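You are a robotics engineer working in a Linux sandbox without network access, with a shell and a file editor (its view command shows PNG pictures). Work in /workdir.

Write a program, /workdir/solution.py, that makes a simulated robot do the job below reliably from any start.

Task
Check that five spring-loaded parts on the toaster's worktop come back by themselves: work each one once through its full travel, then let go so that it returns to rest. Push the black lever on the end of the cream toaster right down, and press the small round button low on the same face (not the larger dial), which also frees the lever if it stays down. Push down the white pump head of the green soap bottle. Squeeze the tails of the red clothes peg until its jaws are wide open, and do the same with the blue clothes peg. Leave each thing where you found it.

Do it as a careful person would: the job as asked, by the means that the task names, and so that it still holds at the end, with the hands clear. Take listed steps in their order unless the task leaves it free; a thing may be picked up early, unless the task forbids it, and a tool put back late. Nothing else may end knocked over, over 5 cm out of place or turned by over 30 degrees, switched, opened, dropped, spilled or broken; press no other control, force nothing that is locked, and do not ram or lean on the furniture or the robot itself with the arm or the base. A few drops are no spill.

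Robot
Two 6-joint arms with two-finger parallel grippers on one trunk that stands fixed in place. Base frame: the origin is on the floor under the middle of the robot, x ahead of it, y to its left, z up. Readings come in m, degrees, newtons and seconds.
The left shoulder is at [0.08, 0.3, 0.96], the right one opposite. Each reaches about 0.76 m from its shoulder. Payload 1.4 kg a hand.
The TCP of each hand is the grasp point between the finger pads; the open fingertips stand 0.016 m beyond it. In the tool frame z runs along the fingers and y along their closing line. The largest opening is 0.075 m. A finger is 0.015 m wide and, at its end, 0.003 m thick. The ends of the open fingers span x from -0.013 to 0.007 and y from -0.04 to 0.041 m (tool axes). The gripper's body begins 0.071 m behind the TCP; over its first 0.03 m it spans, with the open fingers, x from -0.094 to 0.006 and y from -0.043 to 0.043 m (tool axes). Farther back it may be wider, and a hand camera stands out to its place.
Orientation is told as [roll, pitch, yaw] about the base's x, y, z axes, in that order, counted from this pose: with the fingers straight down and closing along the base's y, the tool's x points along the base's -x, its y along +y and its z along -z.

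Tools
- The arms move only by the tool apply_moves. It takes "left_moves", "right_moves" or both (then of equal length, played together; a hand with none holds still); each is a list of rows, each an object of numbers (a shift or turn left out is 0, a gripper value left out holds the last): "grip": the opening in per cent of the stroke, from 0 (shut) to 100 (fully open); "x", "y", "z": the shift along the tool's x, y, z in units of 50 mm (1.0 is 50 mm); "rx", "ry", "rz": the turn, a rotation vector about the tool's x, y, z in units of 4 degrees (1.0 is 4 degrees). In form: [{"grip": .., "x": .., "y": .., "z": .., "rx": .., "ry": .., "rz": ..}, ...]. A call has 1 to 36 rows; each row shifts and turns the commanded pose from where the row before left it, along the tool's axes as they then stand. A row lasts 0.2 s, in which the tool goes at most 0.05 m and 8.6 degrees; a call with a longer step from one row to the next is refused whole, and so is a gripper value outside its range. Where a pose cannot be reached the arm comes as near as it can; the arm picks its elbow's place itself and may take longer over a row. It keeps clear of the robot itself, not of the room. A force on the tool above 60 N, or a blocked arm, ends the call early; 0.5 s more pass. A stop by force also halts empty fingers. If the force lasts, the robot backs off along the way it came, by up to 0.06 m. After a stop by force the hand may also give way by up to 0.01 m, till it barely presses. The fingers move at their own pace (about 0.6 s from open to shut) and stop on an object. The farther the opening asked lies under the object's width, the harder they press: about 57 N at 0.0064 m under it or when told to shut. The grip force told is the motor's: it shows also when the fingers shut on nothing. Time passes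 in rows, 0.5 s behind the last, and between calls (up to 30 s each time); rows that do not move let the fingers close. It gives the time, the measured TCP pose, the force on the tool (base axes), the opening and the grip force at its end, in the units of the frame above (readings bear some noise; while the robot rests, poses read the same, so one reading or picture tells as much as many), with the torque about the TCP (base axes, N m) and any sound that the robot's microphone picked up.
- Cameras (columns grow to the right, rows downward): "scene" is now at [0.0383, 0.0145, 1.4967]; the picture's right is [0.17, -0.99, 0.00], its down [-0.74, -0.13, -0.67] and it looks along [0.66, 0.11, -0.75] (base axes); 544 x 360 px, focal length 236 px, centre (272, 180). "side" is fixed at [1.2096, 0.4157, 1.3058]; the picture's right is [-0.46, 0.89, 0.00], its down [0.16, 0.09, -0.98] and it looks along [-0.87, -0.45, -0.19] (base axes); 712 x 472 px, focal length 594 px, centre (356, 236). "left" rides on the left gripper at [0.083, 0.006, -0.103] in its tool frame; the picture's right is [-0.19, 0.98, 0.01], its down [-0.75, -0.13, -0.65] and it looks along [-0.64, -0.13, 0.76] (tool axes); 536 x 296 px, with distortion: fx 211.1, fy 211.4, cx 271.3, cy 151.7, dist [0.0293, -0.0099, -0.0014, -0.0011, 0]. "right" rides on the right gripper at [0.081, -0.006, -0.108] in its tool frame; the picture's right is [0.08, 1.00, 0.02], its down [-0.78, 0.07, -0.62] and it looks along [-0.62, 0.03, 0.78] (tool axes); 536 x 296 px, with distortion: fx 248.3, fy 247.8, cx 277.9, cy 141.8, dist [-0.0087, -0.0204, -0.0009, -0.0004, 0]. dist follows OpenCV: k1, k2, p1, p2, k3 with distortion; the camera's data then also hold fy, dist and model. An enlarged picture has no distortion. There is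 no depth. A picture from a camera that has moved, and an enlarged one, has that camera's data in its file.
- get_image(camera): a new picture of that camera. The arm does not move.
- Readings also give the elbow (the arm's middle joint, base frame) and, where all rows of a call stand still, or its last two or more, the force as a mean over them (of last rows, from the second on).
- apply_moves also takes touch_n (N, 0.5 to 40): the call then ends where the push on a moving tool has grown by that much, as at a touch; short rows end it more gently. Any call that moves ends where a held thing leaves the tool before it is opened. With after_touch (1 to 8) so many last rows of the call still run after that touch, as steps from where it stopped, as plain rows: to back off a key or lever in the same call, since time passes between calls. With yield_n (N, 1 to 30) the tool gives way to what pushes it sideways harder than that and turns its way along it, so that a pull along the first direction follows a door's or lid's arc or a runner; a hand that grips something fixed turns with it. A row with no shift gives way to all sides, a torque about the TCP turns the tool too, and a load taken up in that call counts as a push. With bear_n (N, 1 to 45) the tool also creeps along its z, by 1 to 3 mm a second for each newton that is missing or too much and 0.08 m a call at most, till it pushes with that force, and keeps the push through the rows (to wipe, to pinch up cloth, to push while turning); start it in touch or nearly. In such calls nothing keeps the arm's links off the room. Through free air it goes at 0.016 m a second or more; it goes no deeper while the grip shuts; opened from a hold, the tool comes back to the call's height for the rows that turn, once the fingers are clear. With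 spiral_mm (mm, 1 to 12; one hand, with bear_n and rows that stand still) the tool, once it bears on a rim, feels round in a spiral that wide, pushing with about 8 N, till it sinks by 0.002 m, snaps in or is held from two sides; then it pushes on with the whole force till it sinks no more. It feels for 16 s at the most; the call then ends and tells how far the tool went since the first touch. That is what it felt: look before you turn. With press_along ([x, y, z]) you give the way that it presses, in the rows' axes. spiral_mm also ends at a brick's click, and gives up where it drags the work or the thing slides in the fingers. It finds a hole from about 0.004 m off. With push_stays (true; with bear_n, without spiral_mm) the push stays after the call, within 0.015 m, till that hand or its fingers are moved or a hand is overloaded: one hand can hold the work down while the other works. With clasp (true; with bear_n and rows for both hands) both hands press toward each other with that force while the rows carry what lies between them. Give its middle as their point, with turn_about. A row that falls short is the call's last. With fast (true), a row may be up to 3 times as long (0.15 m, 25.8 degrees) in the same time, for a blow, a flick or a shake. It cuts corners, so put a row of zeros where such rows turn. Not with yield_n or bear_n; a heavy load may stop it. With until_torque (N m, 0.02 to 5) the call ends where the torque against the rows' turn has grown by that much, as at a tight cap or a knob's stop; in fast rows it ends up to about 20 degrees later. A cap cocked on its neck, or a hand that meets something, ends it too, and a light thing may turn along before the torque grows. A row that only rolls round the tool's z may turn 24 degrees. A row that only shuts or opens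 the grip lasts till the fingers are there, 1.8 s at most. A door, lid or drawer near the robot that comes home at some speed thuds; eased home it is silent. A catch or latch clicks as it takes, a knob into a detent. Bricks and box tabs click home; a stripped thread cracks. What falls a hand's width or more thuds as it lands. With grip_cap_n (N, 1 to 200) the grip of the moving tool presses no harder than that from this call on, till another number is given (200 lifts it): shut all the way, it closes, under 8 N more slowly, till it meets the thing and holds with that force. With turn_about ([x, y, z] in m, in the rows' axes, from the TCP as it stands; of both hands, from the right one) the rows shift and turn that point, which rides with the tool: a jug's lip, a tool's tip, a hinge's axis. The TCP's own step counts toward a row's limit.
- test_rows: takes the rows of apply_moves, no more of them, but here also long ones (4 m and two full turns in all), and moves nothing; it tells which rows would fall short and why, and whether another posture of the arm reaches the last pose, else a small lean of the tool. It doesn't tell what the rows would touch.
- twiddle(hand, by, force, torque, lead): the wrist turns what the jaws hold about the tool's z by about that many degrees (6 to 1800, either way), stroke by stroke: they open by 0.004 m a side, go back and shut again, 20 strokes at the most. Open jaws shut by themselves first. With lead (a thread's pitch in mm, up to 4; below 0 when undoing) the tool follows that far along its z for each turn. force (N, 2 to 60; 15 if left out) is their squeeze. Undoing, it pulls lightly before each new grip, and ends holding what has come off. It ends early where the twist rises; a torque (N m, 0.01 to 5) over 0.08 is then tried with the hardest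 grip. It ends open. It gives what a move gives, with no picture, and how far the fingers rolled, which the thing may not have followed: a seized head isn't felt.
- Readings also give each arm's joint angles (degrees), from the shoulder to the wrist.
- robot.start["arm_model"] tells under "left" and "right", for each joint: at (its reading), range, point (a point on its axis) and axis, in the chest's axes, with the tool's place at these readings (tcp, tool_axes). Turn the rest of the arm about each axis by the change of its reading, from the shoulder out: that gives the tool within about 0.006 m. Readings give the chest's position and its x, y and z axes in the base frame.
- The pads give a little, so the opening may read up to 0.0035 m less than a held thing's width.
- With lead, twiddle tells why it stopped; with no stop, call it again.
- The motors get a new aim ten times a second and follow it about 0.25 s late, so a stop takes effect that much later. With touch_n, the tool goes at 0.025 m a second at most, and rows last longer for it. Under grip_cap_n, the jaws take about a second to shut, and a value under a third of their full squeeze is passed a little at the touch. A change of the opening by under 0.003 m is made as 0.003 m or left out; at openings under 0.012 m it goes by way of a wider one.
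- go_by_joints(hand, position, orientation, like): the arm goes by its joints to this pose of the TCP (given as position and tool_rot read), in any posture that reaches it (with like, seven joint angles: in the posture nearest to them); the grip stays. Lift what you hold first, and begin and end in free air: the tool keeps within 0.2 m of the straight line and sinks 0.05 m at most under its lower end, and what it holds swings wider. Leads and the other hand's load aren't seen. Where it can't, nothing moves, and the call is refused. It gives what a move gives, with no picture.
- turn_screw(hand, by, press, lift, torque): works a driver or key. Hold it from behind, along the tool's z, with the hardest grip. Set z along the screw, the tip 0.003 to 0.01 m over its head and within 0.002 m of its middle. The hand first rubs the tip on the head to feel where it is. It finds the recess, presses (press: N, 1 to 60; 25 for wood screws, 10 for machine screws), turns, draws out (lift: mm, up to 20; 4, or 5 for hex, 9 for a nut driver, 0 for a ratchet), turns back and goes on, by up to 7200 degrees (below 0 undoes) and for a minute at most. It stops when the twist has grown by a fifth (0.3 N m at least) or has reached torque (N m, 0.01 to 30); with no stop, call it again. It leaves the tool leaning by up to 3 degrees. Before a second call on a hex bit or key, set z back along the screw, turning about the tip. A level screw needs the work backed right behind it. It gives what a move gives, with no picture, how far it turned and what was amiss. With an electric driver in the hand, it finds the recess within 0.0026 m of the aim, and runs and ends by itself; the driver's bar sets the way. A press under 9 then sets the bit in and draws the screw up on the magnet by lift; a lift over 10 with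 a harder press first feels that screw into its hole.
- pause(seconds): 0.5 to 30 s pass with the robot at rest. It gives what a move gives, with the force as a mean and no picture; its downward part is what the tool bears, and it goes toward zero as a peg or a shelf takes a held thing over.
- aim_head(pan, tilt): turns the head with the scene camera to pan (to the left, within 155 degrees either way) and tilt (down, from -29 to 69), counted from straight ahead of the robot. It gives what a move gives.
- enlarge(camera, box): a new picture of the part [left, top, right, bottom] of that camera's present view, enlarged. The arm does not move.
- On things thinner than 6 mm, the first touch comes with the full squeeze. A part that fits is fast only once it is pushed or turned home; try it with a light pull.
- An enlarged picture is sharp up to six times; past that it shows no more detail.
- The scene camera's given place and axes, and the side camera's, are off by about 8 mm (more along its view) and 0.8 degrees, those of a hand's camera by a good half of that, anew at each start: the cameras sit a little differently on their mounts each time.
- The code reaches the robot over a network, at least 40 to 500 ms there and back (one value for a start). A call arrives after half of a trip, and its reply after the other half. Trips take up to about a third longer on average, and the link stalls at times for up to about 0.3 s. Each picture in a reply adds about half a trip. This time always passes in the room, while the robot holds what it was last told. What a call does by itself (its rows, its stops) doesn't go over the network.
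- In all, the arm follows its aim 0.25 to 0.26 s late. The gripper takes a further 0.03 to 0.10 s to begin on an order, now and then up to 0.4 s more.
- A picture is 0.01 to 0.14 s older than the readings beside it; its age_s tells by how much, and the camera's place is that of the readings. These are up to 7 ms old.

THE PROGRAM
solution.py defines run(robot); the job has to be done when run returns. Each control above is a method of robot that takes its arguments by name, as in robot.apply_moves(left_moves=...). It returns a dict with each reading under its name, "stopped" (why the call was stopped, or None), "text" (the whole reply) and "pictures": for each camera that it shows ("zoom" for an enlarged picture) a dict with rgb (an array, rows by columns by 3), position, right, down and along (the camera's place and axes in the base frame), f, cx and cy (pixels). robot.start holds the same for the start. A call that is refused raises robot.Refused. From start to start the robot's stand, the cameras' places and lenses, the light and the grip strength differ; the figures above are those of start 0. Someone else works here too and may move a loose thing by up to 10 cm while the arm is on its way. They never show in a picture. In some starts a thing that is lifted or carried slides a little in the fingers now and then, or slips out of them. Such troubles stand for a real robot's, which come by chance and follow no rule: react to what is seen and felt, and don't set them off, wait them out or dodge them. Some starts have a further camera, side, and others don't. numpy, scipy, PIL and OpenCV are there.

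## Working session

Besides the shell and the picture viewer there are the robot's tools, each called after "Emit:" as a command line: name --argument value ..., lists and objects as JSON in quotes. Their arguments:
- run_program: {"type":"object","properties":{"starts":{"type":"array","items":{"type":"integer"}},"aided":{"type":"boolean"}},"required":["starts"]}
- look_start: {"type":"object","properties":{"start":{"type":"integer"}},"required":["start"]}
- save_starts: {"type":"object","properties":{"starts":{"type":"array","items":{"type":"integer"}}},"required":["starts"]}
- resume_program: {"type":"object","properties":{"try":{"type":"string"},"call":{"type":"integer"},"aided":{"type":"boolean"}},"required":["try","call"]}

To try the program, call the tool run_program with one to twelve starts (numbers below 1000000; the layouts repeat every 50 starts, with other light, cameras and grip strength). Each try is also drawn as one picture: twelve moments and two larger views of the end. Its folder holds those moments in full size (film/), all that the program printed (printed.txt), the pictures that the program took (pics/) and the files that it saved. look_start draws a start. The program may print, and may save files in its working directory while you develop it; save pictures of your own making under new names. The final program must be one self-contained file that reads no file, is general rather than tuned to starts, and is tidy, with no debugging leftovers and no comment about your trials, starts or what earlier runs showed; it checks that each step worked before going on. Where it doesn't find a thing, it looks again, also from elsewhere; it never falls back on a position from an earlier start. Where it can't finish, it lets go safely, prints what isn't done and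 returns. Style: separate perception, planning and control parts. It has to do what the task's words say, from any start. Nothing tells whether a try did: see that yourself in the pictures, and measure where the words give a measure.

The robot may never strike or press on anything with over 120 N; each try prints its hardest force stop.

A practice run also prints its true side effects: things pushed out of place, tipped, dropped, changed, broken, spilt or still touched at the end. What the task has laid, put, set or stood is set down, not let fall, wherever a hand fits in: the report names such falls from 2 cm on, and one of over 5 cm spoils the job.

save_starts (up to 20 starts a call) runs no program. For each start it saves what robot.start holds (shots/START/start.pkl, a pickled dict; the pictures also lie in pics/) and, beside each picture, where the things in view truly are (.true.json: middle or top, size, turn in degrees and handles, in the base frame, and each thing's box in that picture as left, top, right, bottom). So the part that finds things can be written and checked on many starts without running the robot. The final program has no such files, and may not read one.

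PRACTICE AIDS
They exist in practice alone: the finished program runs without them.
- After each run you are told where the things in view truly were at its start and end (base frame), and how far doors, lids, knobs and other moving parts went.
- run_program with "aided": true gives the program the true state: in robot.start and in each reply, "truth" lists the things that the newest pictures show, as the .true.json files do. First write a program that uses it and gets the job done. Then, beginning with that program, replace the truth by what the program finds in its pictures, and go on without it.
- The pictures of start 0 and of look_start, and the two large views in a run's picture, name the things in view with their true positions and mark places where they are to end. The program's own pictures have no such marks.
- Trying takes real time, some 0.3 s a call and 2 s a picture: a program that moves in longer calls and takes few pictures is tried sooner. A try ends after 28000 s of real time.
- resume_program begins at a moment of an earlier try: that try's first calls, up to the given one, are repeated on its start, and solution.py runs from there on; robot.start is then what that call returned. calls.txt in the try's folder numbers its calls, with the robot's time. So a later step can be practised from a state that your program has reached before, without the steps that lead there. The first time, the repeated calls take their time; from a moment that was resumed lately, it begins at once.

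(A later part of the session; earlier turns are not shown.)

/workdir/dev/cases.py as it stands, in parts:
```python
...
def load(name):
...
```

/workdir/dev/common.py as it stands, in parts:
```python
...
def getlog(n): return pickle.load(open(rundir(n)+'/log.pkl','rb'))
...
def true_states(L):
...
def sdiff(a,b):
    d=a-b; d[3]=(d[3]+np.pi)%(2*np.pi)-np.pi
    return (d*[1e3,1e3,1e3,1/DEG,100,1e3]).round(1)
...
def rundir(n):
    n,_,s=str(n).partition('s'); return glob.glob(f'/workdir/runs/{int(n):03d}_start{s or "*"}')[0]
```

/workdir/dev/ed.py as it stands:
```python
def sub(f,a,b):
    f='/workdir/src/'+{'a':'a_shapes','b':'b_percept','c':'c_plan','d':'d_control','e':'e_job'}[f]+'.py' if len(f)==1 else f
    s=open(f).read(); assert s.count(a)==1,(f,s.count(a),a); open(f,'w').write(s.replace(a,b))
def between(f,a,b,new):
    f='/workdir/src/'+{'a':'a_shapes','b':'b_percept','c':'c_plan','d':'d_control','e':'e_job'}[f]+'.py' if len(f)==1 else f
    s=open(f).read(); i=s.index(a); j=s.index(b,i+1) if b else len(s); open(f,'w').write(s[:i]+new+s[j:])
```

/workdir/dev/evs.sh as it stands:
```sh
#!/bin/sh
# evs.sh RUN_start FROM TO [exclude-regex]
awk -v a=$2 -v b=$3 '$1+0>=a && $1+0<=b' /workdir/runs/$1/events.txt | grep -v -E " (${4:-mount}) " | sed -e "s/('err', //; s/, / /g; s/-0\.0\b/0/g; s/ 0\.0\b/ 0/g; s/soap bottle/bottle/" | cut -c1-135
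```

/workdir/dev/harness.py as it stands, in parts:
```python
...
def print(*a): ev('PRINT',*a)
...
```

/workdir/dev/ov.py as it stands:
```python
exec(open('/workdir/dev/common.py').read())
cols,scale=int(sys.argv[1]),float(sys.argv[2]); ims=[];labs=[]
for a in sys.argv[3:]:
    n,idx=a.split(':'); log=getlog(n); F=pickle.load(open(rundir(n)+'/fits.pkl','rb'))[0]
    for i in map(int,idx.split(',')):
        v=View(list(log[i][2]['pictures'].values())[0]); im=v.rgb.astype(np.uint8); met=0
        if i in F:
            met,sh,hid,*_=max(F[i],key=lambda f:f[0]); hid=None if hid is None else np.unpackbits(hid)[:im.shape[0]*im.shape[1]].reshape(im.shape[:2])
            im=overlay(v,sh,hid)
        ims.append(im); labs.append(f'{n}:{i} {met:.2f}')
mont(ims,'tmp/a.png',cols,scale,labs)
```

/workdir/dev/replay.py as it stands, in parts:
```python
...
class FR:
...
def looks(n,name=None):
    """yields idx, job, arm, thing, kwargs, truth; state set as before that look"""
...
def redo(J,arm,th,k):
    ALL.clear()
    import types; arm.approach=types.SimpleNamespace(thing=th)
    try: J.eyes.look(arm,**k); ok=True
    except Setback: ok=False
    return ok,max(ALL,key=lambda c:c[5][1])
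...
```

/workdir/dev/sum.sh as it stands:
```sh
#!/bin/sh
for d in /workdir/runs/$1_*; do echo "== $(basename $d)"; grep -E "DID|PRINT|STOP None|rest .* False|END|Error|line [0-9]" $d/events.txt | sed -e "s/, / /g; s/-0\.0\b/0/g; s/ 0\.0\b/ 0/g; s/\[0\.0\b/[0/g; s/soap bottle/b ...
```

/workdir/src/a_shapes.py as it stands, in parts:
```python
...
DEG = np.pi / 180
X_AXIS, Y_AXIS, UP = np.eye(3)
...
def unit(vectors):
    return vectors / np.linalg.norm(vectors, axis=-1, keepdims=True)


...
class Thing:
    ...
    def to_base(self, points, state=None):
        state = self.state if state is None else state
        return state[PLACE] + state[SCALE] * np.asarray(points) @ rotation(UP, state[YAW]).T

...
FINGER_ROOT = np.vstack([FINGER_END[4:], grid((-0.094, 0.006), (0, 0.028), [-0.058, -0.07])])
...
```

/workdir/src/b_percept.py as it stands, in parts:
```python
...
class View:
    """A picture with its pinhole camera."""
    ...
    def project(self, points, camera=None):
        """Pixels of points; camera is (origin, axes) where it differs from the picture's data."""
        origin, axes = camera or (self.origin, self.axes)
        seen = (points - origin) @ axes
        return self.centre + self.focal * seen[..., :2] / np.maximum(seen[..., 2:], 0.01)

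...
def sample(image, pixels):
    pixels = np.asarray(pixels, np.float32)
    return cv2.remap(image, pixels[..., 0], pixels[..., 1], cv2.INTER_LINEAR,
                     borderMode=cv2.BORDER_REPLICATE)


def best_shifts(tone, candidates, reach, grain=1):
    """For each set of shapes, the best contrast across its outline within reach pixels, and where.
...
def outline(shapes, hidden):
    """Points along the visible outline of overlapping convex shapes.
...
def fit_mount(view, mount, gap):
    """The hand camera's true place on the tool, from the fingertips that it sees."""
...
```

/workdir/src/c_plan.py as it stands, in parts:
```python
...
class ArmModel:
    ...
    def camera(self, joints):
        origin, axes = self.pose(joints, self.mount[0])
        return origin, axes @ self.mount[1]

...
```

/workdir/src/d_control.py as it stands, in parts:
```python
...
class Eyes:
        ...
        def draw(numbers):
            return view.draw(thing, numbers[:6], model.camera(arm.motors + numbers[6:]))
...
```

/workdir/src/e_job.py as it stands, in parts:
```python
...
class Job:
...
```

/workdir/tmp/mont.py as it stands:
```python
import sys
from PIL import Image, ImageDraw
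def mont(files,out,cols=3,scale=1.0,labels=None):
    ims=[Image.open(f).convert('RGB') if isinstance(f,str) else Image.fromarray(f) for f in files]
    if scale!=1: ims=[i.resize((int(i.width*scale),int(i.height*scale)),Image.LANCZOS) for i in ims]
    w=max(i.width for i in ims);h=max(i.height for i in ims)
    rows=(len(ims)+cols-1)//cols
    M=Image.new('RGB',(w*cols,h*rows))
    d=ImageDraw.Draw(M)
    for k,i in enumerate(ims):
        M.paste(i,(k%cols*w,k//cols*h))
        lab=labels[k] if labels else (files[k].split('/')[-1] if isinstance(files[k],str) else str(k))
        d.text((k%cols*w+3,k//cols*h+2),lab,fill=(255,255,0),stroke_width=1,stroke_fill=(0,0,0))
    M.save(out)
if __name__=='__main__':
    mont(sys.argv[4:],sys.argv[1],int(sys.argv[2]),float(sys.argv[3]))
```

Emit:
run_program --starts '[0,7,13,10]' --aided true

```text
start 0: the program ran to its end; ended at 477 s after 282 calls; force stops 0; side effects: spilled 7 ml or g; picture: runs/019_start0/film.png
truly, at the start (base frame, m): toaster lever middle [0.712, -0.245, 1.036], slid to -0.0 (shut 0.0, open 0.076); toaster cancel button middle [0.664, -0.146, 0.948], slid to -0.0 (shut 0.0, open 0.002); washing-up liquid pump head middle [0.675, 0.133, 1.074], slid to -0.0 (shut 0.0, open 0.016); seventh clothes peg jaw middle [0.559, -0.022, 0.915], turned to -0.0 degrees (shut 0.0, open 16.0); ninth clothes peg jaw middle [0.537, -0.092, 0.915], turned to -0.0 degrees (shut 0.0, open 16.0); toaster browning dial middle [0.617, -0.184, 0.948], turned to 100.0 degrees (shut 0.0, open 250.0); clothes peg middle [0.544, -0.088, 0.915], turned 39.0 degrees; washing-up liquid pump middle [0.68, 0.15, 0.978], turned -18.0 degrees; clothes peg middle [0.568, -0.02, 0.915], turned 20.0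 degrees; toaster middle [0.732, -0.269, 1.005], turned -138.0 degrees
truly, at the end (base frame, m): toaster lever middle [0.712, -0.245, 1.036], slid to -0.0 (shut 0.0, open 0.076); toaster cancel button middle [0.664, -0.146, 0.948], slid to -0.0 (shut 0.0, open 0.002); washing-up liquid pump head middle [0.675, 0.133, 1.074], slid to -0.0 (shut 0.0, open 0.016); seventh clothes peg jaw middle [0.564, -0.023, 0.915], turned to -0.0 degrees (shut 0.0, open 16.0); ninth clothes peg jaw middle [0.535, -0.094, 0.915], turned to -0.0 degrees (shut 0.0, open 16.0); toaster browning dial middle [0.617, -0.184, 0.948], turned to 100.0 degrees (shut 0.0, open 250.0); clothes peg middle [0.542, -0.089, 0.915], turned 44.0 degrees; washing-up liquid pump middle [0.681, 0.15, 0.978], turned -18.0 degrees; toaster middle [0.732, -0.269, 1.005], turned -138.0 degrees; clothes peg middle [0.573, -0.02, 0.915], turned 25.0 degrees
truly, parts that move: toaster lever slides from 0 (shut) to 76 (open) mm: -0 at the start, -0 to 75.9 on the way, -0 at the end; toaster cancel button slides from 0 (shut) to 2 (open) mm: -0 at the start, -0 to 2 on the way, -0 at the end; washing-up liquid pump head slides from 0 (shut) to 16 (open) mm: -0 at the start, -0 to 16 on the way, -0 at the end; seventh clothes peg jaw turns from 0 (shut) to 16 (open) degrees: -0 at the start, -0 to 16 on the way, -0 at the end; ninth clothes peg jaw turns from 0 (shut) to 16 (open) degrees: -0 at the start, -0 to 16 on the way, -0 at the end; toaster browning dial turns from 0 (shut) to 250 (open) degrees: 100 at the start, 100 to 100 on the way, 100 at the end; hood isolator switch turns from 0 (shut) to 50 (open) degrees: 0 at the start, 0 to 0 on the way, 0 at the end; kettle switch turns from 0 (shut)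 to 14 (open) degrees: 0 at the start, 0 to 0 on the way, 0 at the end

start 7: the program ran to its end; ended at 318 s after 206 calls; force stops 0; side effects: spilled 3 ml or g; picture: runs/019_start7/film.png
truly, at the start (base frame, m): toaster lever middle [0.634, -0.26, 1.032], slid to -0.0 (shut 0.0, open 0.076); toaster cancel button middle [0.583, -0.163, 0.944], slid to -0.0 (shut 0.0, open 0.002); washing-up liquid pump head middle [0.607, 0.064, 1.07], slid to -0.0 (shut 0.0, open 0.016); seventh clothes peg jaw middle [0.515, 0.046, 0.911], turned to -0.0 degrees (shut 0.0, open 16.0); ninth clothes peg jaw middle [0.434, -0.177, 0.911], turned to -0.0 degrees (shut 0.0, open 16.0); clothes peg middle [0.436, -0.168, 0.911], turned 83.0 degrees; toaster browning dial middle [0.537, -0.201, 0.944], turned to 100.0 degrees (shut 0.0, open 250.0); clothes peg middle [0.521, 0.053, 0.911], turned 52.0 degrees; washing-up liquid pump middle [0.625, 0.068, 0.973], turned -77.0 degrees; toaster middle [0.655, -0.283, 1.001], turned -136.0 degrees; saucepan middle [0.698, 0.252, 0.954], turned 174.0 degrees; saucepan lid middle [0.781, 0.244, 1.021], turned 174.0 degrees
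truly, at the end (base frame, m): toaster lever middle [0.634, -0.26, 1.032], slid to -0.0 (shut 0.0, open 0.076); toaster cancel button middle [0.583, -0.163, 0.944], slid to -0.0 (shut 0.0, open 0.002); washing-up liquid pump head middle [0.608, 0.064, 1.07], slid to -0.0 (shut 0.0, open 0.016); seventh clothes peg jaw middle [0.524, 0.047, 0.911], turned to -0.0 degrees (shut 0.0, open 16.0); ninth clothes peg jaw middle [0.434, -0.179, 0.911], turned to -0.0 degrees (shut 0.0, open 16.0); clothes peg middle [0.436, -0.169, 0.911], turned 84.0 degrees; toaster browning dial middle [0.537, -0.201, 0.944], turned to 100.0 degrees (shut 0.0, open 250.0); toaster middle [0.655, -0.283, 1.001], turned -137.0 degrees; clothes peg middle [0.532, 0.052, 0.911], turned 44.0 degrees; hood isolator switch middle [0.676, -0.508, 1.202], turned to 0.0 degrees (shut 0.0, open 50.0); fridge isolator switch middle [0.705, -0.481, 1.202], turned to 0.0 degrees (shut 0.0, open 50.0); washing-up liquid pump middle [0.625, 0.068, 0.973], turned -78.0 degrees; oven isolator switch middle [0.734, -0.453, 1.202], turned to 0.0 degrees (shut 0.0, open 50.0); saucepan middle [0.698, 0.252, 0.954], turned 174.0 degrees; dishwasher isolator switch middle [0.763, -0.426, 1.202], turned to 0.0 degrees (shut 0.0, open 50.0)
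truly, parts that move: toaster lever slides from 0 (shut) to 76 (open) mm: -0 at the start, -0 to 76 on the way, -0 at the end; toaster cancel button slides from 0 (shut) to 2 (open) mm: -0 at the start, -0 to 2 on the way, -0 at the end; washing-up liquid pump head slides from 0 (shut) to 16 (open) mm: -0 at the start, -0 to 16 on the way, -0 at the end; seventh clothes peg jaw turns from 0 (shut) to 16 (open) degrees: -0 at the start, -0 to 16 on the way, -0 at the end; ninth clothes peg jaw turns from 0 (shut) to 16 (open) degrees: -0 at the start, -0 to 16 on the way, -0 at the end; toaster browning dial turns from 0 (shut) to 250 (open) degrees: 100 at the start, 100 to 100 on the way, 100 at the end; hood isolator switch turns from 0 (shut) to 50 (open) degrees: 0 at the start, 0 to 0 on the way, 0 at the end; fridge isolator switch turns from 0 (shut) to 50 (open) degrees: 0 at the start, 0 to 0 on the way, 0 at the end

start 13: the program ran to its end; ended at 407 s after 248 calls; force stops 0; side effects: spilled 3 ml or g; picture: runs/019_start13/film.png
truly, at the start (base frame, m): toaster lever middle [0.639, -0.238, 1.036], slid to -0.0 (shut 0.0, open 0.076); toaster cancel button middle [0.588, -0.14, 0.948], slid to -0.0 (shut 0.0, open 0.002); washing-up liquid pump head middle [0.579, 0.068, 1.074], slid to -0.0 (shut 0.0, open 0.016); seventh clothes peg jaw middle [0.587, -0.01, 0.915], turned to -0.0 degrees (shut 0.0, open 16.0); ninth clothes peg jaw middle [0.412, -0.142, 0.915], turned to -0.0 degrees (shut 0.0, open 16.0); clothes peg middle [0.412, -0.133, 0.915], turned 91.0 degrees; toaster browning dial middle [0.542, -0.179, 0.948], turned to 100.0 degrees (shut 0.0, open 250.0); washing-up liquid pump middle [0.584,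 0.085, 0.978], turned -18.0 degrees; clothes peg middle [0.596, -0.01, 0.915], turned 7.0 degrees; toaster middle [0.66, -0.26, 1.005], turned -137.0 degrees; saucepan middle [0.759, 0.18, 0.959], turned -115.0 degrees; saucepan lid middle [0.795, 0.255, 1.025], turned -115.0 degrees
truly, at the end (base frame, m): toaster lever middle [0.639, -0.238, 1.036], slid to -0.0 (shut 0.0, open 0.076); toaster cancel button middle [0.588, -0.14, 0.948], slid to -0.0 (shut 0.0, open 0.002); washing-up liquid pump head middle [0.582, 0.073, 1.074], slid to -0.0 (shut 0.0, open 0.016); seventh clothes peg jaw middle [0.592, 0.022, 0.921], turned to -0.0 degrees (shut 0.0, open 16.0); ninth clothes peg jaw middle [0.412, -0.143, 0.915], turned to -0.0 degrees (shut 0.0, open 16.0); clothes peg middle [0.412, -0.134, 0.915], turned 91.0 degrees; toaster browning dial middle [0.542, -0.179, 0.948], turned to 100.0 degrees (shut 0.0, open 250.0); toaster middle [0.66, -0.26, 1.005], turned -137.0 degrees; washing-up liquid pump middle [0.587, 0.09, 0.978], turned -17.0 degrees; hood isolator switch middle [0.681, -0.486, 1.206], turned to 0.0 degrees (shut 0.0, open 50.0); fridge isolator switch middle [0.71, -0.458, 1.206], turned to 0.0 degrees (shut 0.0, open 50.0); oven isolator switch middle [0.739, -0.431, 1.206], turned to 0.0 degrees (shut 0.0, open 50.0); clothes peg middle [0.591, 0.021, 0.912], turned -111.0 degrees; dishwasher isolator switch middle [0.768, -0.403, 1.206], turned to 0.0 degrees (shut 0.0, open 50.0)
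truly, parts that move: toaster lever slides from 0 (shut) to 76 (open) mm: -0 at the start, -0 to 76 on the way, -0 at the end; toaster cancel button slides from 0 (shut) to 2 (open) mm: -0 at the start, -0 to 2 on the way, -0 at the end; washing-up liquid pump head slides from 0 (shut) to 16 (open) mm: -0 at the start, -0 to 16 on the way, -0 at the end; seventh clothes peg jaw turns from 0 (shut) to 16 (open) degrees: -0 at the start, -0 to -0 on the way, -0 at the end; ninth clothes peg jaw turns from 0 (shut) to 16 (open) degrees: -0 at the start, -0 to 16 on the way, -0 at the end; toaster browning dial turns from 0 (shut) to 250 (open) degrees: 100 at the start, 100 to 100 on the way, 100 at the end; hood isolator switch turns from 0 (shut) to 50 (open) degrees: 0 at the start, 0 to 0 on the way, 0 at the end; fridge isolator switch turns from 0 (shut) to 50 (open) degrees: 0 at the start, 0 to 0 on the way, 0 at the end

start 10: the program ran to its end; ended at 283 s after 214 calls; force stops 0; side effects: none; picture: runs/019_start10/film.png
truly, at the start (base frame, m): toaster lever middle [0.646, -0.095, 1.043], slid to -0.0 (shut 0.0, open 0.076); washing-up liquid pump head middle [0.533, 0.195, 1.08], slid to -0.0 (shut 0.0, open 0.016); seventh clothes peg jaw middle [0.553, 0.135, 0.922], turned to -0.0 degrees (shut 0.0, open 16.0); ninth clothes peg jaw middle [0.405, 0.072, 0.922], turned to -0.0 degrees (shut 0.0, open 16.0); clothes peg middle [0.408, 0.081, 0.922], turned 78.0 degrees; washing-up liquid pump middle [0.546, 0.207, 0.984], turned -50.0 degrees; clothes peg middle [0.553, 0.144, 0.922], turned 100.0 degrees; toaster browning dial middle [0.542, -0.051, 0.954], turned to 100.0 degrees (shut 0.0, open 250.0); toaster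 middle [0.671, -0.114, 1.011], turned -128.0 degrees; baking cupboard right door middle [0.386, 0.136, 0.515], turned to 0.0 degrees (shut 0.0, open 100.0); saucepan middle [0.721, 0.363, 0.965], turned -83.0 degrees
truly, at the end (base frame, m): toaster lever middle [0.646, -0.095, 1.043], slid to -0.0 (shut 0.0, open 0.076); toaster cancel button middle [0.582, -0.006, 0.954], slid to -0.0 (shut 0.0, open 0.002); washing-up liquid pump head middle [0.533, 0.195, 1.08], slid to -0.0 (shut 0.0, open 0.016); seventh clothes peg jaw middle [0.552, 0.135, 0.922], turned to -0.0 degrees (shut 0.0, open 16.0); ninth clothes peg jaw middle [0.404, 0.074, 0.922], turned to -0.0 degrees (shut 0.0, open 16.0); washing-up liquid pump middle [0.547, 0.207, 0.984], turned -50.0 degrees; clothes peg middle [0.407, 0.082, 0.922], turned 78.0 degrees; clothes peg middle [0.551, 0.145, 0.922], turned 104.0 degrees; toaster browning dial middle [0.542, -0.051, 0.954], turned to 100.0 degrees (shut 0.0, open 250.0); saucepan lid middle [0.71, 0.445, 1.032], turned -83.0 degrees; saucepan middle [0.721, 0.363, 0.965], turned -83.0 degrees; hood isolator switch middle [0.725, -0.335, 1.212], turned to 0.0 degrees (shut 0.0, open 50.0); toaster middle [0.671, -0.114, 1.011], turned -128.0 degrees; fridge isolator switch middle [0.749, -0.303, 1.212], turned to 0.0 degrees (shut 0.0, open 50.0)
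truly, parts that move: toaster lever slides from 0 (shut) to 76 (open) mm: -0 at the start, -0 to 76 on the way, -0 at the end; washing-up liquid pump head slides from 0 (shut) to 16 (open) mm: -0 at the start, -0 to 12.8 on the way, -0 at the end; seventh clothes peg jaw turns from 0 (shut) to 16 (open) degrees: -0 at the start, -0 to 16 on the way, -0 at the end; ninth clothes peg jaw turns from 0 (shut) to 16 (open) degrees: -0 at the start, -0 to 16 on the way, -0 at the end; toaster browning dial turns from 0 (shut) to 250 (open) degrees: 100 at the start, 100 to 100 on the way, 100 at the end; baking cupboard right door turns from 0 (shut) to 100 (open) degrees: 0 at the start, 0 to 0 on the way, 0 at the end; hood isolator switch turns from 0 (shut) to 50 (open) degrees: 0 at the start, 0 to 0 on the way, 0 at the end; fridge isolator switch turns from 0 (shut) to 50 (open) degrees: 0 at the start, 0 to 0 on the way, 0 at the end
```

```bash
cd /workdir && sh dev/sum.sh 019
```

```text
== 019_start0
 45 push_down toaster True [(r 29.3 0 [-1.6 -0.2 -76.3])] [0.0759 0 0 0 0]
 81 press_button toaster True [(l 4.0 0 [4.6 1.3 -7.7])] [0 0 0 0 0]
127 push_down bottle None [(l 29.0 0 [-0.2 0 -12.2]) (r 0 0 [25.0 7.8 57.6])] [0 0 0.0116 0 0]
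127 PRINT soap pump: the bottle is not where it was seen
201 push_down bottle None [(l 29.3 0 [1.9 0 -11.8]) (r 15.0 0 [0.1 -2.5 -14.4])] [0 0 0.016 0 0]
201 PRINT soap pump: the bottle is too stiff
229 push_down bottle False [] [0 0 0 0 0]
247 squeeze red peg True [(l 0 0.0071 [2.2 3.0 4.7])] [0 0 0 16.0 0]
274 squeeze blue peg True [(r 0 0.0081 [-0.2 -0.3 0])] [0 0 0 0 16.0]
282 PRINT Not done: soap pump
282 END t 474.7 cpu 39 moved [(toas 0 0) (soap 1 0) (red  5 5) (blue 2 5)]
== 019_start10
 34 push_down toaster True [(r 10.0 0 [-1.5 -1.6 -76.1])] [0.076 0 0 0 0]
 70 press_button toaster True [(r 8.0 0 [6.8 -1.7 -2.3])] [0 0.002 0 0 0]
119 push_down bottle True [(l 32.2 0 [0.1 0.4 -18.1])] [0 0 0.0128 0 0]
157 squeeze red peg None [(l 0 0.0351 [-6.7 1.9 16.4])] [0 0 0 0 0]
157 PRINT red peg: the fingers do not line up with the red peg
179 squeeze red peg True [(l 0 0.0065 [1.1 0.1 4.3])] [0 0 0 16.0 0]
206 squeeze blue peg True [(l 0 0.0073 [1.1 0.2 -0.7])] [0 0 0 0 16.0]
214 PRINT All five parts came back.
214 END t 282.2 cpu 33 moved [(toas 0 0) (soap 1 0) (red  2 4) (blue 1 0)]
== 019_start13
 39 push_down toaster True [(r 16.0 0 [-1.3 -1.8 -76.3])] [0.076 0 0 0 0]
 66 press_button toaster True [(l 4.0 0 [3.1 -0.1 -1.9])] [0 0.002 0 0 0]
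116 push_down bottle True [(l 38.0 0 [-0.3 3.3 -19.4])] [0 0 0.016 0 0]
153 squeeze red peg None [(l 0 0 [2.9 1.9 7.4])] [0 0 0 0 0]
153 PRINT red peg: the fingers shut to 0 mm not on the tails ends
172 squeeze red peg None [(r 0 0.0351 [-0.2 -2.0 12.4])] [0 0 0 0 0]
172 PRINT red peg: the red peg is not where it was seen
190 squeeze red peg None [(r 0 0.0351 [-0.3 0.1 20.3])] [0 0 0 0 0]
190 PRINT red peg: the red peg is not where it was seen
204 squeeze red peg None [(r 0 0.0351 [0 -0.1 29.1])] [0 0 0 0 0]
204 PRINT red peg: the red peg is not where it was seen
218 squeeze red peg None [(r 0 0.0351 [0.8 0 29.1])] [0 0 0 0 0]
218 PRINT red peg: the red peg is not where it was seen
240 squeeze blue peg True [(r 0 0.0078 [-0.5 0 -0.7])] [0 0 0 0 16.0]
248 PRINT Not done: red peg
248 END t 404.7 cpu 41 moved [(toas 0 0) (soap 5 1) (red  33 -118) (blue 0 0)]
== 019_start7
 34 push_down toaster True [(r 8.0 0 [0.9 -2.4 -75.7])] [0.076 0 0 0 0]
 61 press_button toaster True [(l 6.0 0 [3.6 0 -2.3])] [0 0.002 0 0 0]
125 push_down bottle True [(l 32.2 0 [1.1 -2.4 -12.6]) (r 6.0 0 [-1.0 0.2 -18.0])] [0 0 0.016 0 0]
169 squeeze red peg True [(l 0 0.008 [1.2 -0.9 5.5])] [0 0 0 16.0 0]
198 squeeze blue peg True [(r 0 0.009 [-0.8 -1.6 -1.0])] [0 0 0 0 16.0]
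206 PRINT All five parts came back.
206 END t 316.0 cpu 28 moved [(toas 2 -1) (soap 0 -1) (red  11 -8) (blue 2 1)]
```

```bash
cd /workdir && sh dev/evs.sh 019_start10 84 119 "bear|head"; sh dev/evs.sh 019_start0 120 127 "bear|head"; python3 dev/ov.py 3 0.9 19s10:93,119 19s13:116 19s0:127,201 19s7:125
```

```text
 86 plan bottle 5.5 [-64 90 -90] tipover -90 askew 0
 87 grip left 0 35.2 rel None [0 0 0 0 0]
 89 look bottle [0.94] [0.5 2.2 -5.1 -0.5 0 0]) off [0.4 0.2 0.1 -0.4 -1.0 -5.2] rel [29.8 -40.7 41.1] trav 0
 90 go left miss [0.3 -0.4 -0.7] rel [0.0 0.5 23.3]
 91 look bottle [0.82] [-0.4 2.0 -4.5 -0.4 0 0]) off [0.4 0.3 0.1 -0.4 -1.0 -5.2] rel [-1.2 1.0 21.9] trav 0
 92 go left miss [-1.3 -0.6 -1.9] rel [1.4 -0.4 6.1]
 93 look bottle [0.66] [-1.2 1.6 -4.5 -0.3 0 0]) off [0.4 0.3 0.1 -0.6 -1.1 -5.2] rel [0.8 -0.4 6.5] trav 0
102 look bottle [0.48] [-1.6 1.4 -4.9 -0.4 0 13.8]) off [0.4 0.2 0 -0.8 -1.1 -5.1] rel [0.6 -0.7 -7.0] trav 0.0138
104 look bottle [0.45] [-1.2 2.0 -4.9 -0.4 0 15.4]) off [0.4 0.2 0 -0.9 -1.2 -5.0] rel [0.3 -0.6 -8.9] trav 0.0154
106 look bottle [0.45] [-2.1 2.1 -5.0 -0.4 0 9.1]) off [0.4 0.2 0 -0.9 -1.0 -4.9] rel [-0.5 0.2 -11.0] trav 0.0091
108 look bottle [0.46] [-2.2 2.1 -5.2 -0.4 0 11.6]) off [0.4 0.2 0 -0.9 -1.1 -4.8] rel [-0.7 0.3 -12.0] trav 0.0116
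110 look bottle [0.6] [-2.4 3.2 -4.6 -0.3 0 7.1]) off [0.5 0.1 -0.1 -2.0 -1.0 -5.1] rel [0.1 0.7 -12.7] trav 0.0071
112 look bottle [0.56] [-2.2 4.1 -3.9 -0.4 0 8.6]) off [0.5 0.1 -0.2 -2.6 -0.9 -4.9] rel [0.2 0.9 -14.2] trav 0.0086
115 look bottle [0.61] [-2.0 4.1 -4.5 -0.3 0 10.7]) off [0.5 -0.1 -0.3 -3.3 -1.0 -4.4] rel [0.0 1.1 -16.2] trav 0.0107
117 look bottle [0.6] [-1.5 3.9 -3.8 -0.3 0 11.0]) off [0.5 -0.1 -0.3 -3.8 -1.0 -4.0] rel [0.1 0.8 -16.6] trav 0.011
119 look bottle [0.57] [-1.0 3.8 -3.2 -0.3 0 12.4]) off [0.5 -0.1 -0.4 -4.2 -1.0 -3.6] rel [0.1 0.4 -18.1] trav 0.0124
119 DID push_down bottle True [('l' 32.2 0 [0.1 0.4 -18.1])] [0 0 0.0128 0 0]
120 look bottle [0.57] [-5.0 -4.7 -1.0 -1.7 0 22.4]) off [0.0 -1.4 -0.3 4.9 0 0.3] rel [0.3 -0.5 -9.3] trav 0.0224
122 look bottle [0.71] [-4.5 -4.3 -2.3 -1.9 0 10.4]) off [0.0 -1.6 -0.4 5.1 0.3 0.5] rel [-0.2 0.5 -10.5] trav 0.0104
124 look bottle [0.72] [-3.3 -4.2 -3.0 -2.0 0 12.3]) off [0 -1.7 -0.5 5.3 0.6 0.4] rel [-0.2 0 -12.2] trav 0.0123
124 plan bottle 27.9 [72 86 -90] tipover -86 askew 4
125 grip right 0 43.7 rel None [0 0 0.0117 0 0]
127 look bottle [0.34] [-8.0 -3.3 9.5 -1.4 0 12.2]) off [0.2 -0.4 -0.1 0.3 1.1 -2.1] rel [25.0 7.8 57.6] trav 0.0122
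127 DID push_down bottle None [('l' 29.0 0 [-0.2 0 -12.2]) ('r' 0 0 [25.0 7.8 57.6])] [0 0 0.0116 0 0]
127 PRINT soap pump: the bottle is not where it was seen
```

View /workdir/tmp/a.png

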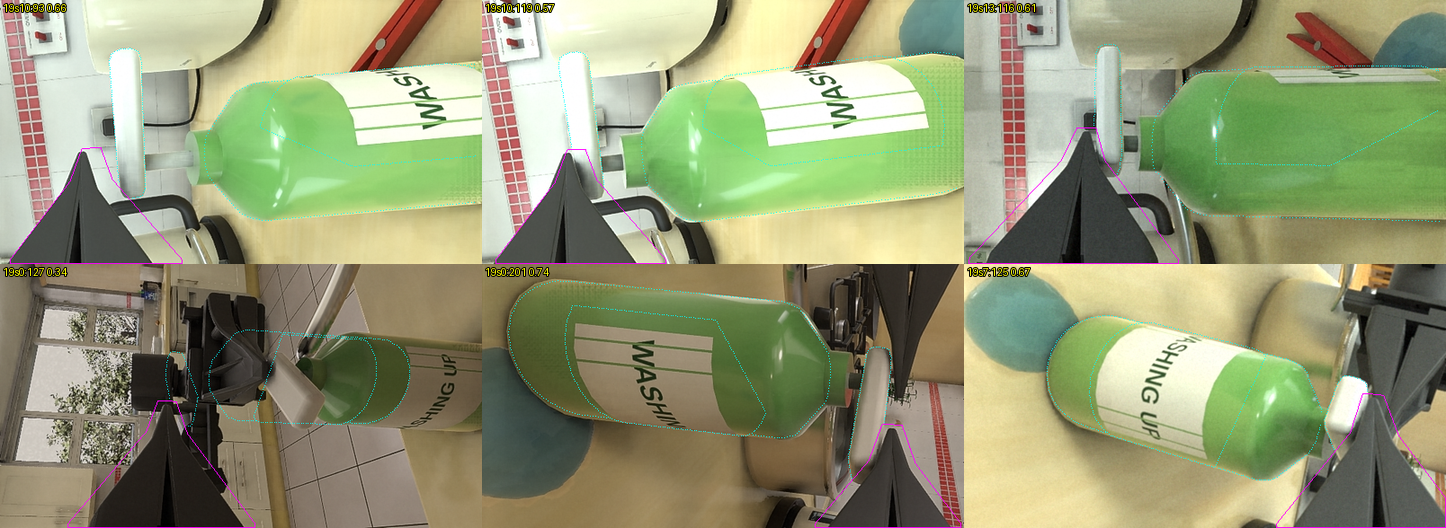

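```bash
cd /workdir && for d in runs/019_* runs/015_*; do echo $d $(grep " mount " $d/events.txt | grep -v '\[\] ' | head -4 | sed 's/ mount//; s/, / /g; s/  */ /g; s/0\.0\([0-9]\)/.0\1/g'); done; python3 dev/ov.py 3 0.9 19s10:3,6 19s13:3
```

```text
runs/019_start0 3 left [1.0 1.0 1.0] [ .0773 .0096 -0.1032] 6 right [0.99 0.98 0.98] [ .0796 -.0069 -0.1058]
runs/019_start10 3 left [0.22 0.19 0.18] [ .0755 .0081 -0.1026] 6 right [0.98 0.98 0.98] [ .0837 -.013 -0.1036] 162 left [0.86 0.85 0.85] [ .0711 .0118 -.0958]
runs/019_start13 3 left [0.99 0.99 0.99] [ .0759 .0092 -0.1074] 6 right [0.99 0.99 0.99] [ .0793 -.0067 -.0974]
runs/019_start7 3 left [0.83 0.84 0.84] [ .0793 .0055 -0.1046] 6 right [1.0 1.0 1.0] [ .0809 -.013 -0.1057]
runs/015_start0 3 left [0.99 0.99 0.99] [ .0772 .0096 -0.1036] 6 right [0.98 0.98 0.98] [ .0796 -.0069 -0.106 ]
runs/015_start2 3 left [0.71 1.0 1.0] [ .0851 .0098 -0.113 ] 6 right [0.96 0.98 0.98] [ .088 -.013 -0.1079]
runs/015_start3 3 left [0.96 0.92 0.92] [ .0745 .0076 -.0995] 6 right [1.0 1.0 1.0] [ .0789 -.0149 -0.1004]
runs/015_start6 3 left [0.93 0.94 0.94] [ .0897 .0012 -0.1083] 6 right [0.99 0.99 0.99] [ .078 -.0032 -0.1078]
runs/015_start7 3 left [0.81 0.82 0.82] [ .0793 .0055 -0.1052] 6 right [1.0 1.0 1.0] [ .0809 -.013 -0.1058]
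runs/015_start8 3 left [0.9 0.96 0.96] [ .0863 .0125 -0.1038] 6 right [0.99 0.99 0.99] [ .0801 -.0074 -0.1052]
```

View /workdir/tmp/a.png

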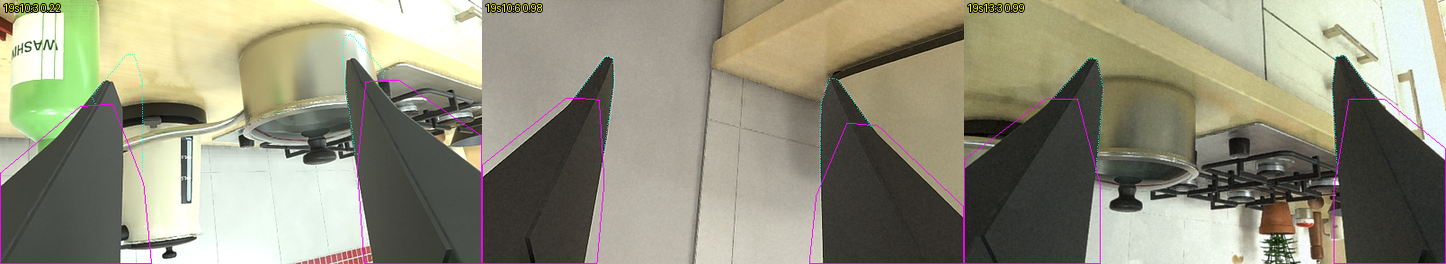

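```bash
cd /workdir && cat > tmp/e8.py <<'EOF'
exec(open('/workdir/dev/ed.py').read())
between('b','    _, shifts = best_shifts(tone, [draw(origin) +','    for grain in (3, 1, 1):','''    places = origin + np.linspace(-0.015, 0.015, 11)[:, None] * unit(origin)
    scores, shifts = best_shifts(tone, [draw(at) + draw(at, FINGER_ROOT) for at in places], 70, 3)
    origin, shift = places[scores.argmax()], shifts[scores.argmax()]
    origin = origin - axes[:, :2] @ shift * (-origin @ axes[:, 2]) / view.focal
''')
EOF
python3 tmp/e8.py; cat > dev/mounttest.py <<'EOF'
exec(open('/workdir/dev/replay.py').read())
import re
for d in sorted(sum([glob.glob(f'/workdir/runs/{r}_*') for r in sys.argv[1:]],[])):
    log=pickle.load(open(d+'/log.pkl','rb')); J=Job(FR(log)); o=[]
    for e in open(d+'/events.txt'):
        m=re.match(r' *(\d+) mount (\w+) \[\d',e)
        if not m: continue
        i=int(m[1]); a=[a for a in J.arms if a.side==m[2]][0]; gap=[r[a.side+'_finger_gap'] for c,k,r in log[:i+1] if 'left_finger_gap' in r][-1]
        mt,met=fit_mount(View(log[i][2]['pictures']['zoom']),a.model.mount,gap); o.append(f'{a.side[0]} {met:.2f} {((mt[0]-a.model.mount[0])*1e3).round(1)}')
    print(d.split('/')[-1],*o)
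EOF
python3 dev/mounttest.py 015 019
cat > dev/travtest.py <<'EOF'
exec(open('/workdir/dev/replay.py').read())
def scan(view,thing,cam,hidden):
    T=np.arange(-0.003,0.0201,0.0005); out=[]
    rgb=np.log(cv2.GaussianBlur(view.rgb,(0,0),1.0)+20)
    for t in T:
        sh=[view.project(thing.to_base(thing.PART-t*UP),cam)]
        b,n=outline(sh,hidden); p=b@sh[0]
        if len(p)<10: out.append((0,0)); continue
        d=sample(rgb,(p-2*n)[None])[0]-sample(rgb,(p+2*n)[None])[0]
        out.append((np.minimum(np.abs(d).max(-1),0.15).mean(),np.clip(np.maximum(d[:,2],0.5*np.abs(d).max(-1)),0,0.2).mean()))
    return T[np.argmax(out,0)]
E=[]
for n in sys.argv[1:]:
    F,D,L=pickle.load(open(rundir(n)+'/fits.pkl','rb')); LL={l[0]:l for l in L}; prev=None; out=[]; log=getlog(n)
    for idx,J,arm,th,k,tr in looks(n,'soap'):
        if prev and not k['rough']: th.state,arm.offsets=prev
        else: out.append('\n  '+arm.side[0])
        ok,c=redo(J,arm,th,k); prev=th.state,arm.offsets
        if not ok: out.append('fail'); continue
        now=[t['now'] for c_,k_,r in log[:idx+1] for t in r.get('truth',[]) if t['name']=='washing-up liquid pump head'][-1]
        s=scan(View(log[idx][2]['pictures']['zoom']),th,arm.model.camera(arm.joints),c[4]); E.append(s-now)
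        out.append(f'{1e3*now:.0f}:'+'/'.join(f'{1e3*(x-now):.1f}' for x in s))
    print(n,*out)
print(np.percentile(np.array(E)*1e3,[5,25,50,75,95],axis=0).T)
EOF
python3 dev/travtest.py 15s2 15s3 15s6 15s8 19s0 19s7 19s10 19s13
```

```text
015_start0 l 1.00 [-4.4  3.5  0.3] r 0.98 [-2.4 -0.9  2.7]
015_start2 l 1.00 [  9.5   3.6 -14.2] r 0.99 [ 1.9  0.3 -4.4]
015_start3 l 0.92 [-5.2 -0.2  4.8] r 1.00 [-1.6 -1.7  5.9]
015_start6 l 0.95 [ 2.1 -1.7 -1.8] r 1.00 [-1.5  1.6 -5. ]
015_start7 l 0.84 [ 3.8 -0.6 -1.4] r 1.00 [-2.1 -0.7  0.7]
015_start8 l 0.96 [ 5.3 -0.1  1.1] r 0.99 [-4.2 -0.5  0.3]
019_start0 l 1.00 [-4.4  3.5  0.2] r 0.98 [-2.4 -0.9  2.7]
019_start10 l 0.87 [-4.6  3.6  7.2] r 0.98 [-4.6  1.   4.3] l 0.85 [-4.4  3.7  6.8]
019_start13 l 0.99 [-2.4 -2.4 -0. ] r 0.99 [-5.  -1.2 10.5]
019_start7 l 0.84 [ 3.8 -0.6 -1.4] r 1.00 [-2.1 -0.7  0.7]
15s2 
  l -0:0.5/0.5 -0:0.0/0.0 -0:0.5/0.5 -0:0.5/0.5 7:0.3/0.3 9:0.2/0.2 13:0.1/0.1 15:-0.6/-0.6 16:-1.0/-1.0
15s3 
  l -0:-1.5/-1.0 -0:0.5/0.5 -0:0.0/0.5 7:0.2/0.2 9:0.8/0.8 11:-1.1/-1.1 12:0.2/0.2 14:-0.3/-0.3 16:-1.8/-1.8 16:-1.5/-1.5
15s6 
  l -0:0.5/0.5 -0:0.0/0.0 -0:0.5/-0.5 11:-13.9/-1.9 13:-13.4/-0.4 16:-12.5/0.0 16:-12.5/-0.5 16:0.0/0.0 16:-0.5/-0.5 16:-0.5/-0.5 16:-3.5/-3.5
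15s8 
  l -0:-1.0/-1.0 -0:-1.0/-1.0 -0:-2.0/-2.0 8:2.0/0.5 16:2.0/0.5 16:2.0/0.5
19s0 
  l -0:-0.5/0.0 -0:0.0/0.0 -0:0.0/0.0 2:1.0/1.0 6:0.6/0.6 8:0.5/0.5 9:0.8/0.8 10:1.0/1.0 12:0.8/0.3 
  r fail 
  l -0:-0.5/-0.5 -0:0.0/0.0 -0:0.0/0.0 4:1.0/1.0 6:0.4/0.4 8:0.5/0.5 9:0.2/0.2 10:-0.5/-0.5 12:0.5/0.5 
  r 12:1.0/0.5 12:0.5/0.5 12:0.0/0.5 12:-1.5/-1.5 13:-1.9/-1.4 14:-1.5/-1.5 16:-1.3/-1.3 16:-1.5/-1.0 16:-1.5/-2.0 16:-1.5/-1.5 16:-2.0/-1.5
19s7 
  l -0:-0.5/-0.5 -0:0.0/0.0 -0:0.0/0.0 4:-0.4/-0.9 7:-0.9/-0.9 9:-0.8/-0.8 10:-1.4/-1.4 12:-1.3/-1.3 14:-1.3/-1.3 
  r 14:-0.3/-0.3 14:-1.3/-1.3 
  r 14:-1.3/-1.3 14:-1.1/-1.1 14:-1.1/-1.1 14:-0.7/-0.7 14:0.5/1.0 16:0.9/1.4 16:1.5/1.5
19s10 
  l -0:0.0/0.0 -0:0.0/0.0 -0:0.0/0.0 2:-0.4/-0.9 4:-0.6/-0.6 5:0.0/-2.5 6:-0.7/-0.7 7:-0.3/-0.3 9:-0.3/-2.3 11:-0.3/-0.3 11:-0.2/-0.2 13:-0.3/-2.3
19s13 
  l -0:0.0/0.0 -0:0.5/0.0 -0:1.0/1.0 4:2.2/2.2 5:2.5/2.5 6:2.2/2.2 7:1.9/1.9 8:2.5/2.0 10:2.1/2.1 11:2.1/2.1 13:1.8/1.8 14:2.0/2.0 16:2.0/2.0
[[-2.    -1.     0.     0.5    2.065]
 [-1.965 -1.     0.     0.5    2.   ]]
```

```bash
cd /workdir && cat > dev/moved.py <<'EOF'
exec(open('/workdir/dev/common.py').read())
for n in sys.argv[1:]:
    S={}
    for i,(c,k,r) in enumerate(getlog(n)):
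        for k,s in true_states(r.get('truth',[])).items():
            if k in S and (np.linalg.norm((s-S[k])[:3])>0.0018 or abs((s-S[k])[3])>2.5*DEG): print(n,i,k,sdiff(s,S[k])[:4]); S[k]=s
            S.setdefault(k,s)
EOF
python3 dev/moved.py 19s13 19s7; sh dev/evs.sh 019_start13 138 172 "head"; python3 dev/ov.py 3 0.9 19s13:142,146,162,168,170,172
```

```text
19s13 153 red peg [  -1.   33.    7. -116.]
19s13 170 soap bottle [1. 2. 0. 1.]
19s13 188 soap bottle [1. 2. 0. 0.]
19s13 191 red peg [-3.  0.  0. -2.]
19s13 240 blue peg [ -1.   0.   0. -10.]
19s13 241 blue peg [ 1.  0.  0. 10.]
19s7 57 toaster [ 1.7  1.6  0.  -1. ]
19s7 140 soap bottle [ 2. -1. -1. -1.]
19s7 141 soap bottle [-2.  1.  1.  0.]
19s7 169 red peg [  4.   3.   1. -18.]
19s7 170 red peg [ 7. -3. -1. 10.]
19s7 198 blue peg [-1. -2.  0. -8.]
19s7 199 blue peg [1. 0. 0. 9.]
138 plan red peg 17.9 [-46 45 17] tipover 12 askew -24
139 grip left 0.0351 0.1 rel None [0 0 0 0 0]
141 look red peg [1.0] [-0.9 5.2 3.8 0.8 -0.9 0]) off [-0.1 0.1 0.1 1.0 0.5 -2.6] rel [13.3 -53.3 48.3] trav 0
142 go left miss [-0.8 0.7 1.2] rel [-0.8 -0.7 31.2]
143 look red peg [0.99] [-0.1 4.8 3.4 0.8 -0.9 0]) off [-0.1 0.1 0.1 1.2 0.6 -2.5] rel [-1.7 -1.9 32.1] trav 0
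144 go left miss [0.1 -1.1 1.2] rel [1.1 0 15.2]
145 look red peg [1.0] [-1.4 4.7 3.3 0.7 -0.9 0]) off [-0.1 0.1 0.1 1.4 0.6 -2.4] rel [0.3 0.9 14.3] trav 0
146 bear 0 rel [-0.3 -1.1 2.9] F [8.7 -5.6 1.7] [0 0 0 0 0]
147 bear 0 rel [-0.2 -0.9 2.4] F [7.2 -4.4 1.8] [0 0 0 0 0]
148 bear 0 rel [-0.5 -1.2 2.2] F [5.4 -3.3 2.3] [0 0 0 0 0]
149 bear 0 rel [-0.7 -0.3 2.2] F [6.0 -3.7 5.1] [0 0 0 0 0]
150 bear 0 rel [-0.6 -0.8 0.6] F [-0.9 0.4 3.9] [0 0 0 0 0]
151 bear 0 rel [-0.5 -0.7 0.8] F [2.9 -1.7 8.0] [0 0 0 0 0]
152 bear 0 rel [-0.2 -0.1 1.9] F [-7.4 4.9 -1.6] [0 0 0 0 0]
153 HEARD/STOP thud None
153 grip left 0 42.3 rel [2.9 1.9 7.4] [0 0 0 0 0]
153 DID squeeze red peg None [('l' 0 0 [2.9 1.9 7.4])] [0 0 0 0 0]
153 PRINT red peg: the fingers shut to 0 mm not on the tails' ends
154 grip left 0.0351 0.2 rel [1.7 3.2 8.5] [0 0 0 0 0]
155 go left miss [-0.2 0.1 -0.8] rel [1.6 3.1 21.2]
158 mount left [] [ 0.0759  0.0092 -0.1074]
163 plan red peg 6.7 [60 44 -6] tipover -4 askew -10
164 grip right 0.0351 0.1 rel None [0 0 0 0 0]
166 look red peg [0.66] [6.8 23.7 6.3 92.7 -6.3 0]) off [-0.6 0.5 0.3 -4.7 -6.9 3.4] rel [43.4 -44.9 44.3] trav 0
167 go right miss [-0.5 0 1.9] rel [0.1 -0.5 31.9]
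169 look red peg [0.69] [13.2 34.5 -0.6 93.2 -6.3 0]) off [-1.0 -0.6 0 -1.7 -5.3 5.1] rel [25.5 -6.1 43.2] trav 0
169 look red peg [0.52] [13.2 34.5 -0.6 93.2 -6.3 0]) off [-1.0 -0.6 0 -1.7 -5.3 5.1] rel [25.5 -6.1 43.2] trav 0
170 go right miss [-1.8 0.8 -1.6] rel [-0.2 -2.0 12.4]
172 look red peg [0.48] [13.2 34.5 -0.6 93.2 -6.3 0]) off [-1.0 -0.6 0 -1.7 -5.3 5.1] rel [-0.2 -2.0 12.4] trav 0
172 look red peg [0.24] [13.2 34.5 -0.6 93.2 -6.3 0]) off [-1.0 -0.6 0 -1.7 -5.3 5.1] rel [-0.2 -2.0 12.4] trav 0
172 DID squeeze red peg None [('r' 0 0.0351 [-0.2 -2.0 12.4])] [0 0 0 0 0]
172 PRINT red peg: the red peg is not where it was seenTraceback (most recent call last):
  File "/workdir/dev/ov.py", line 6, in <module>
    v=View(list(log[i][2]['pictures'].values())[0]); im=v.rgb.astype(np.uint8); met=0
           ~~~~~~~~~~~~~~~~~~~~~~~~~~~~~~~~~~~~^^^
IndexError: list index out of range
```

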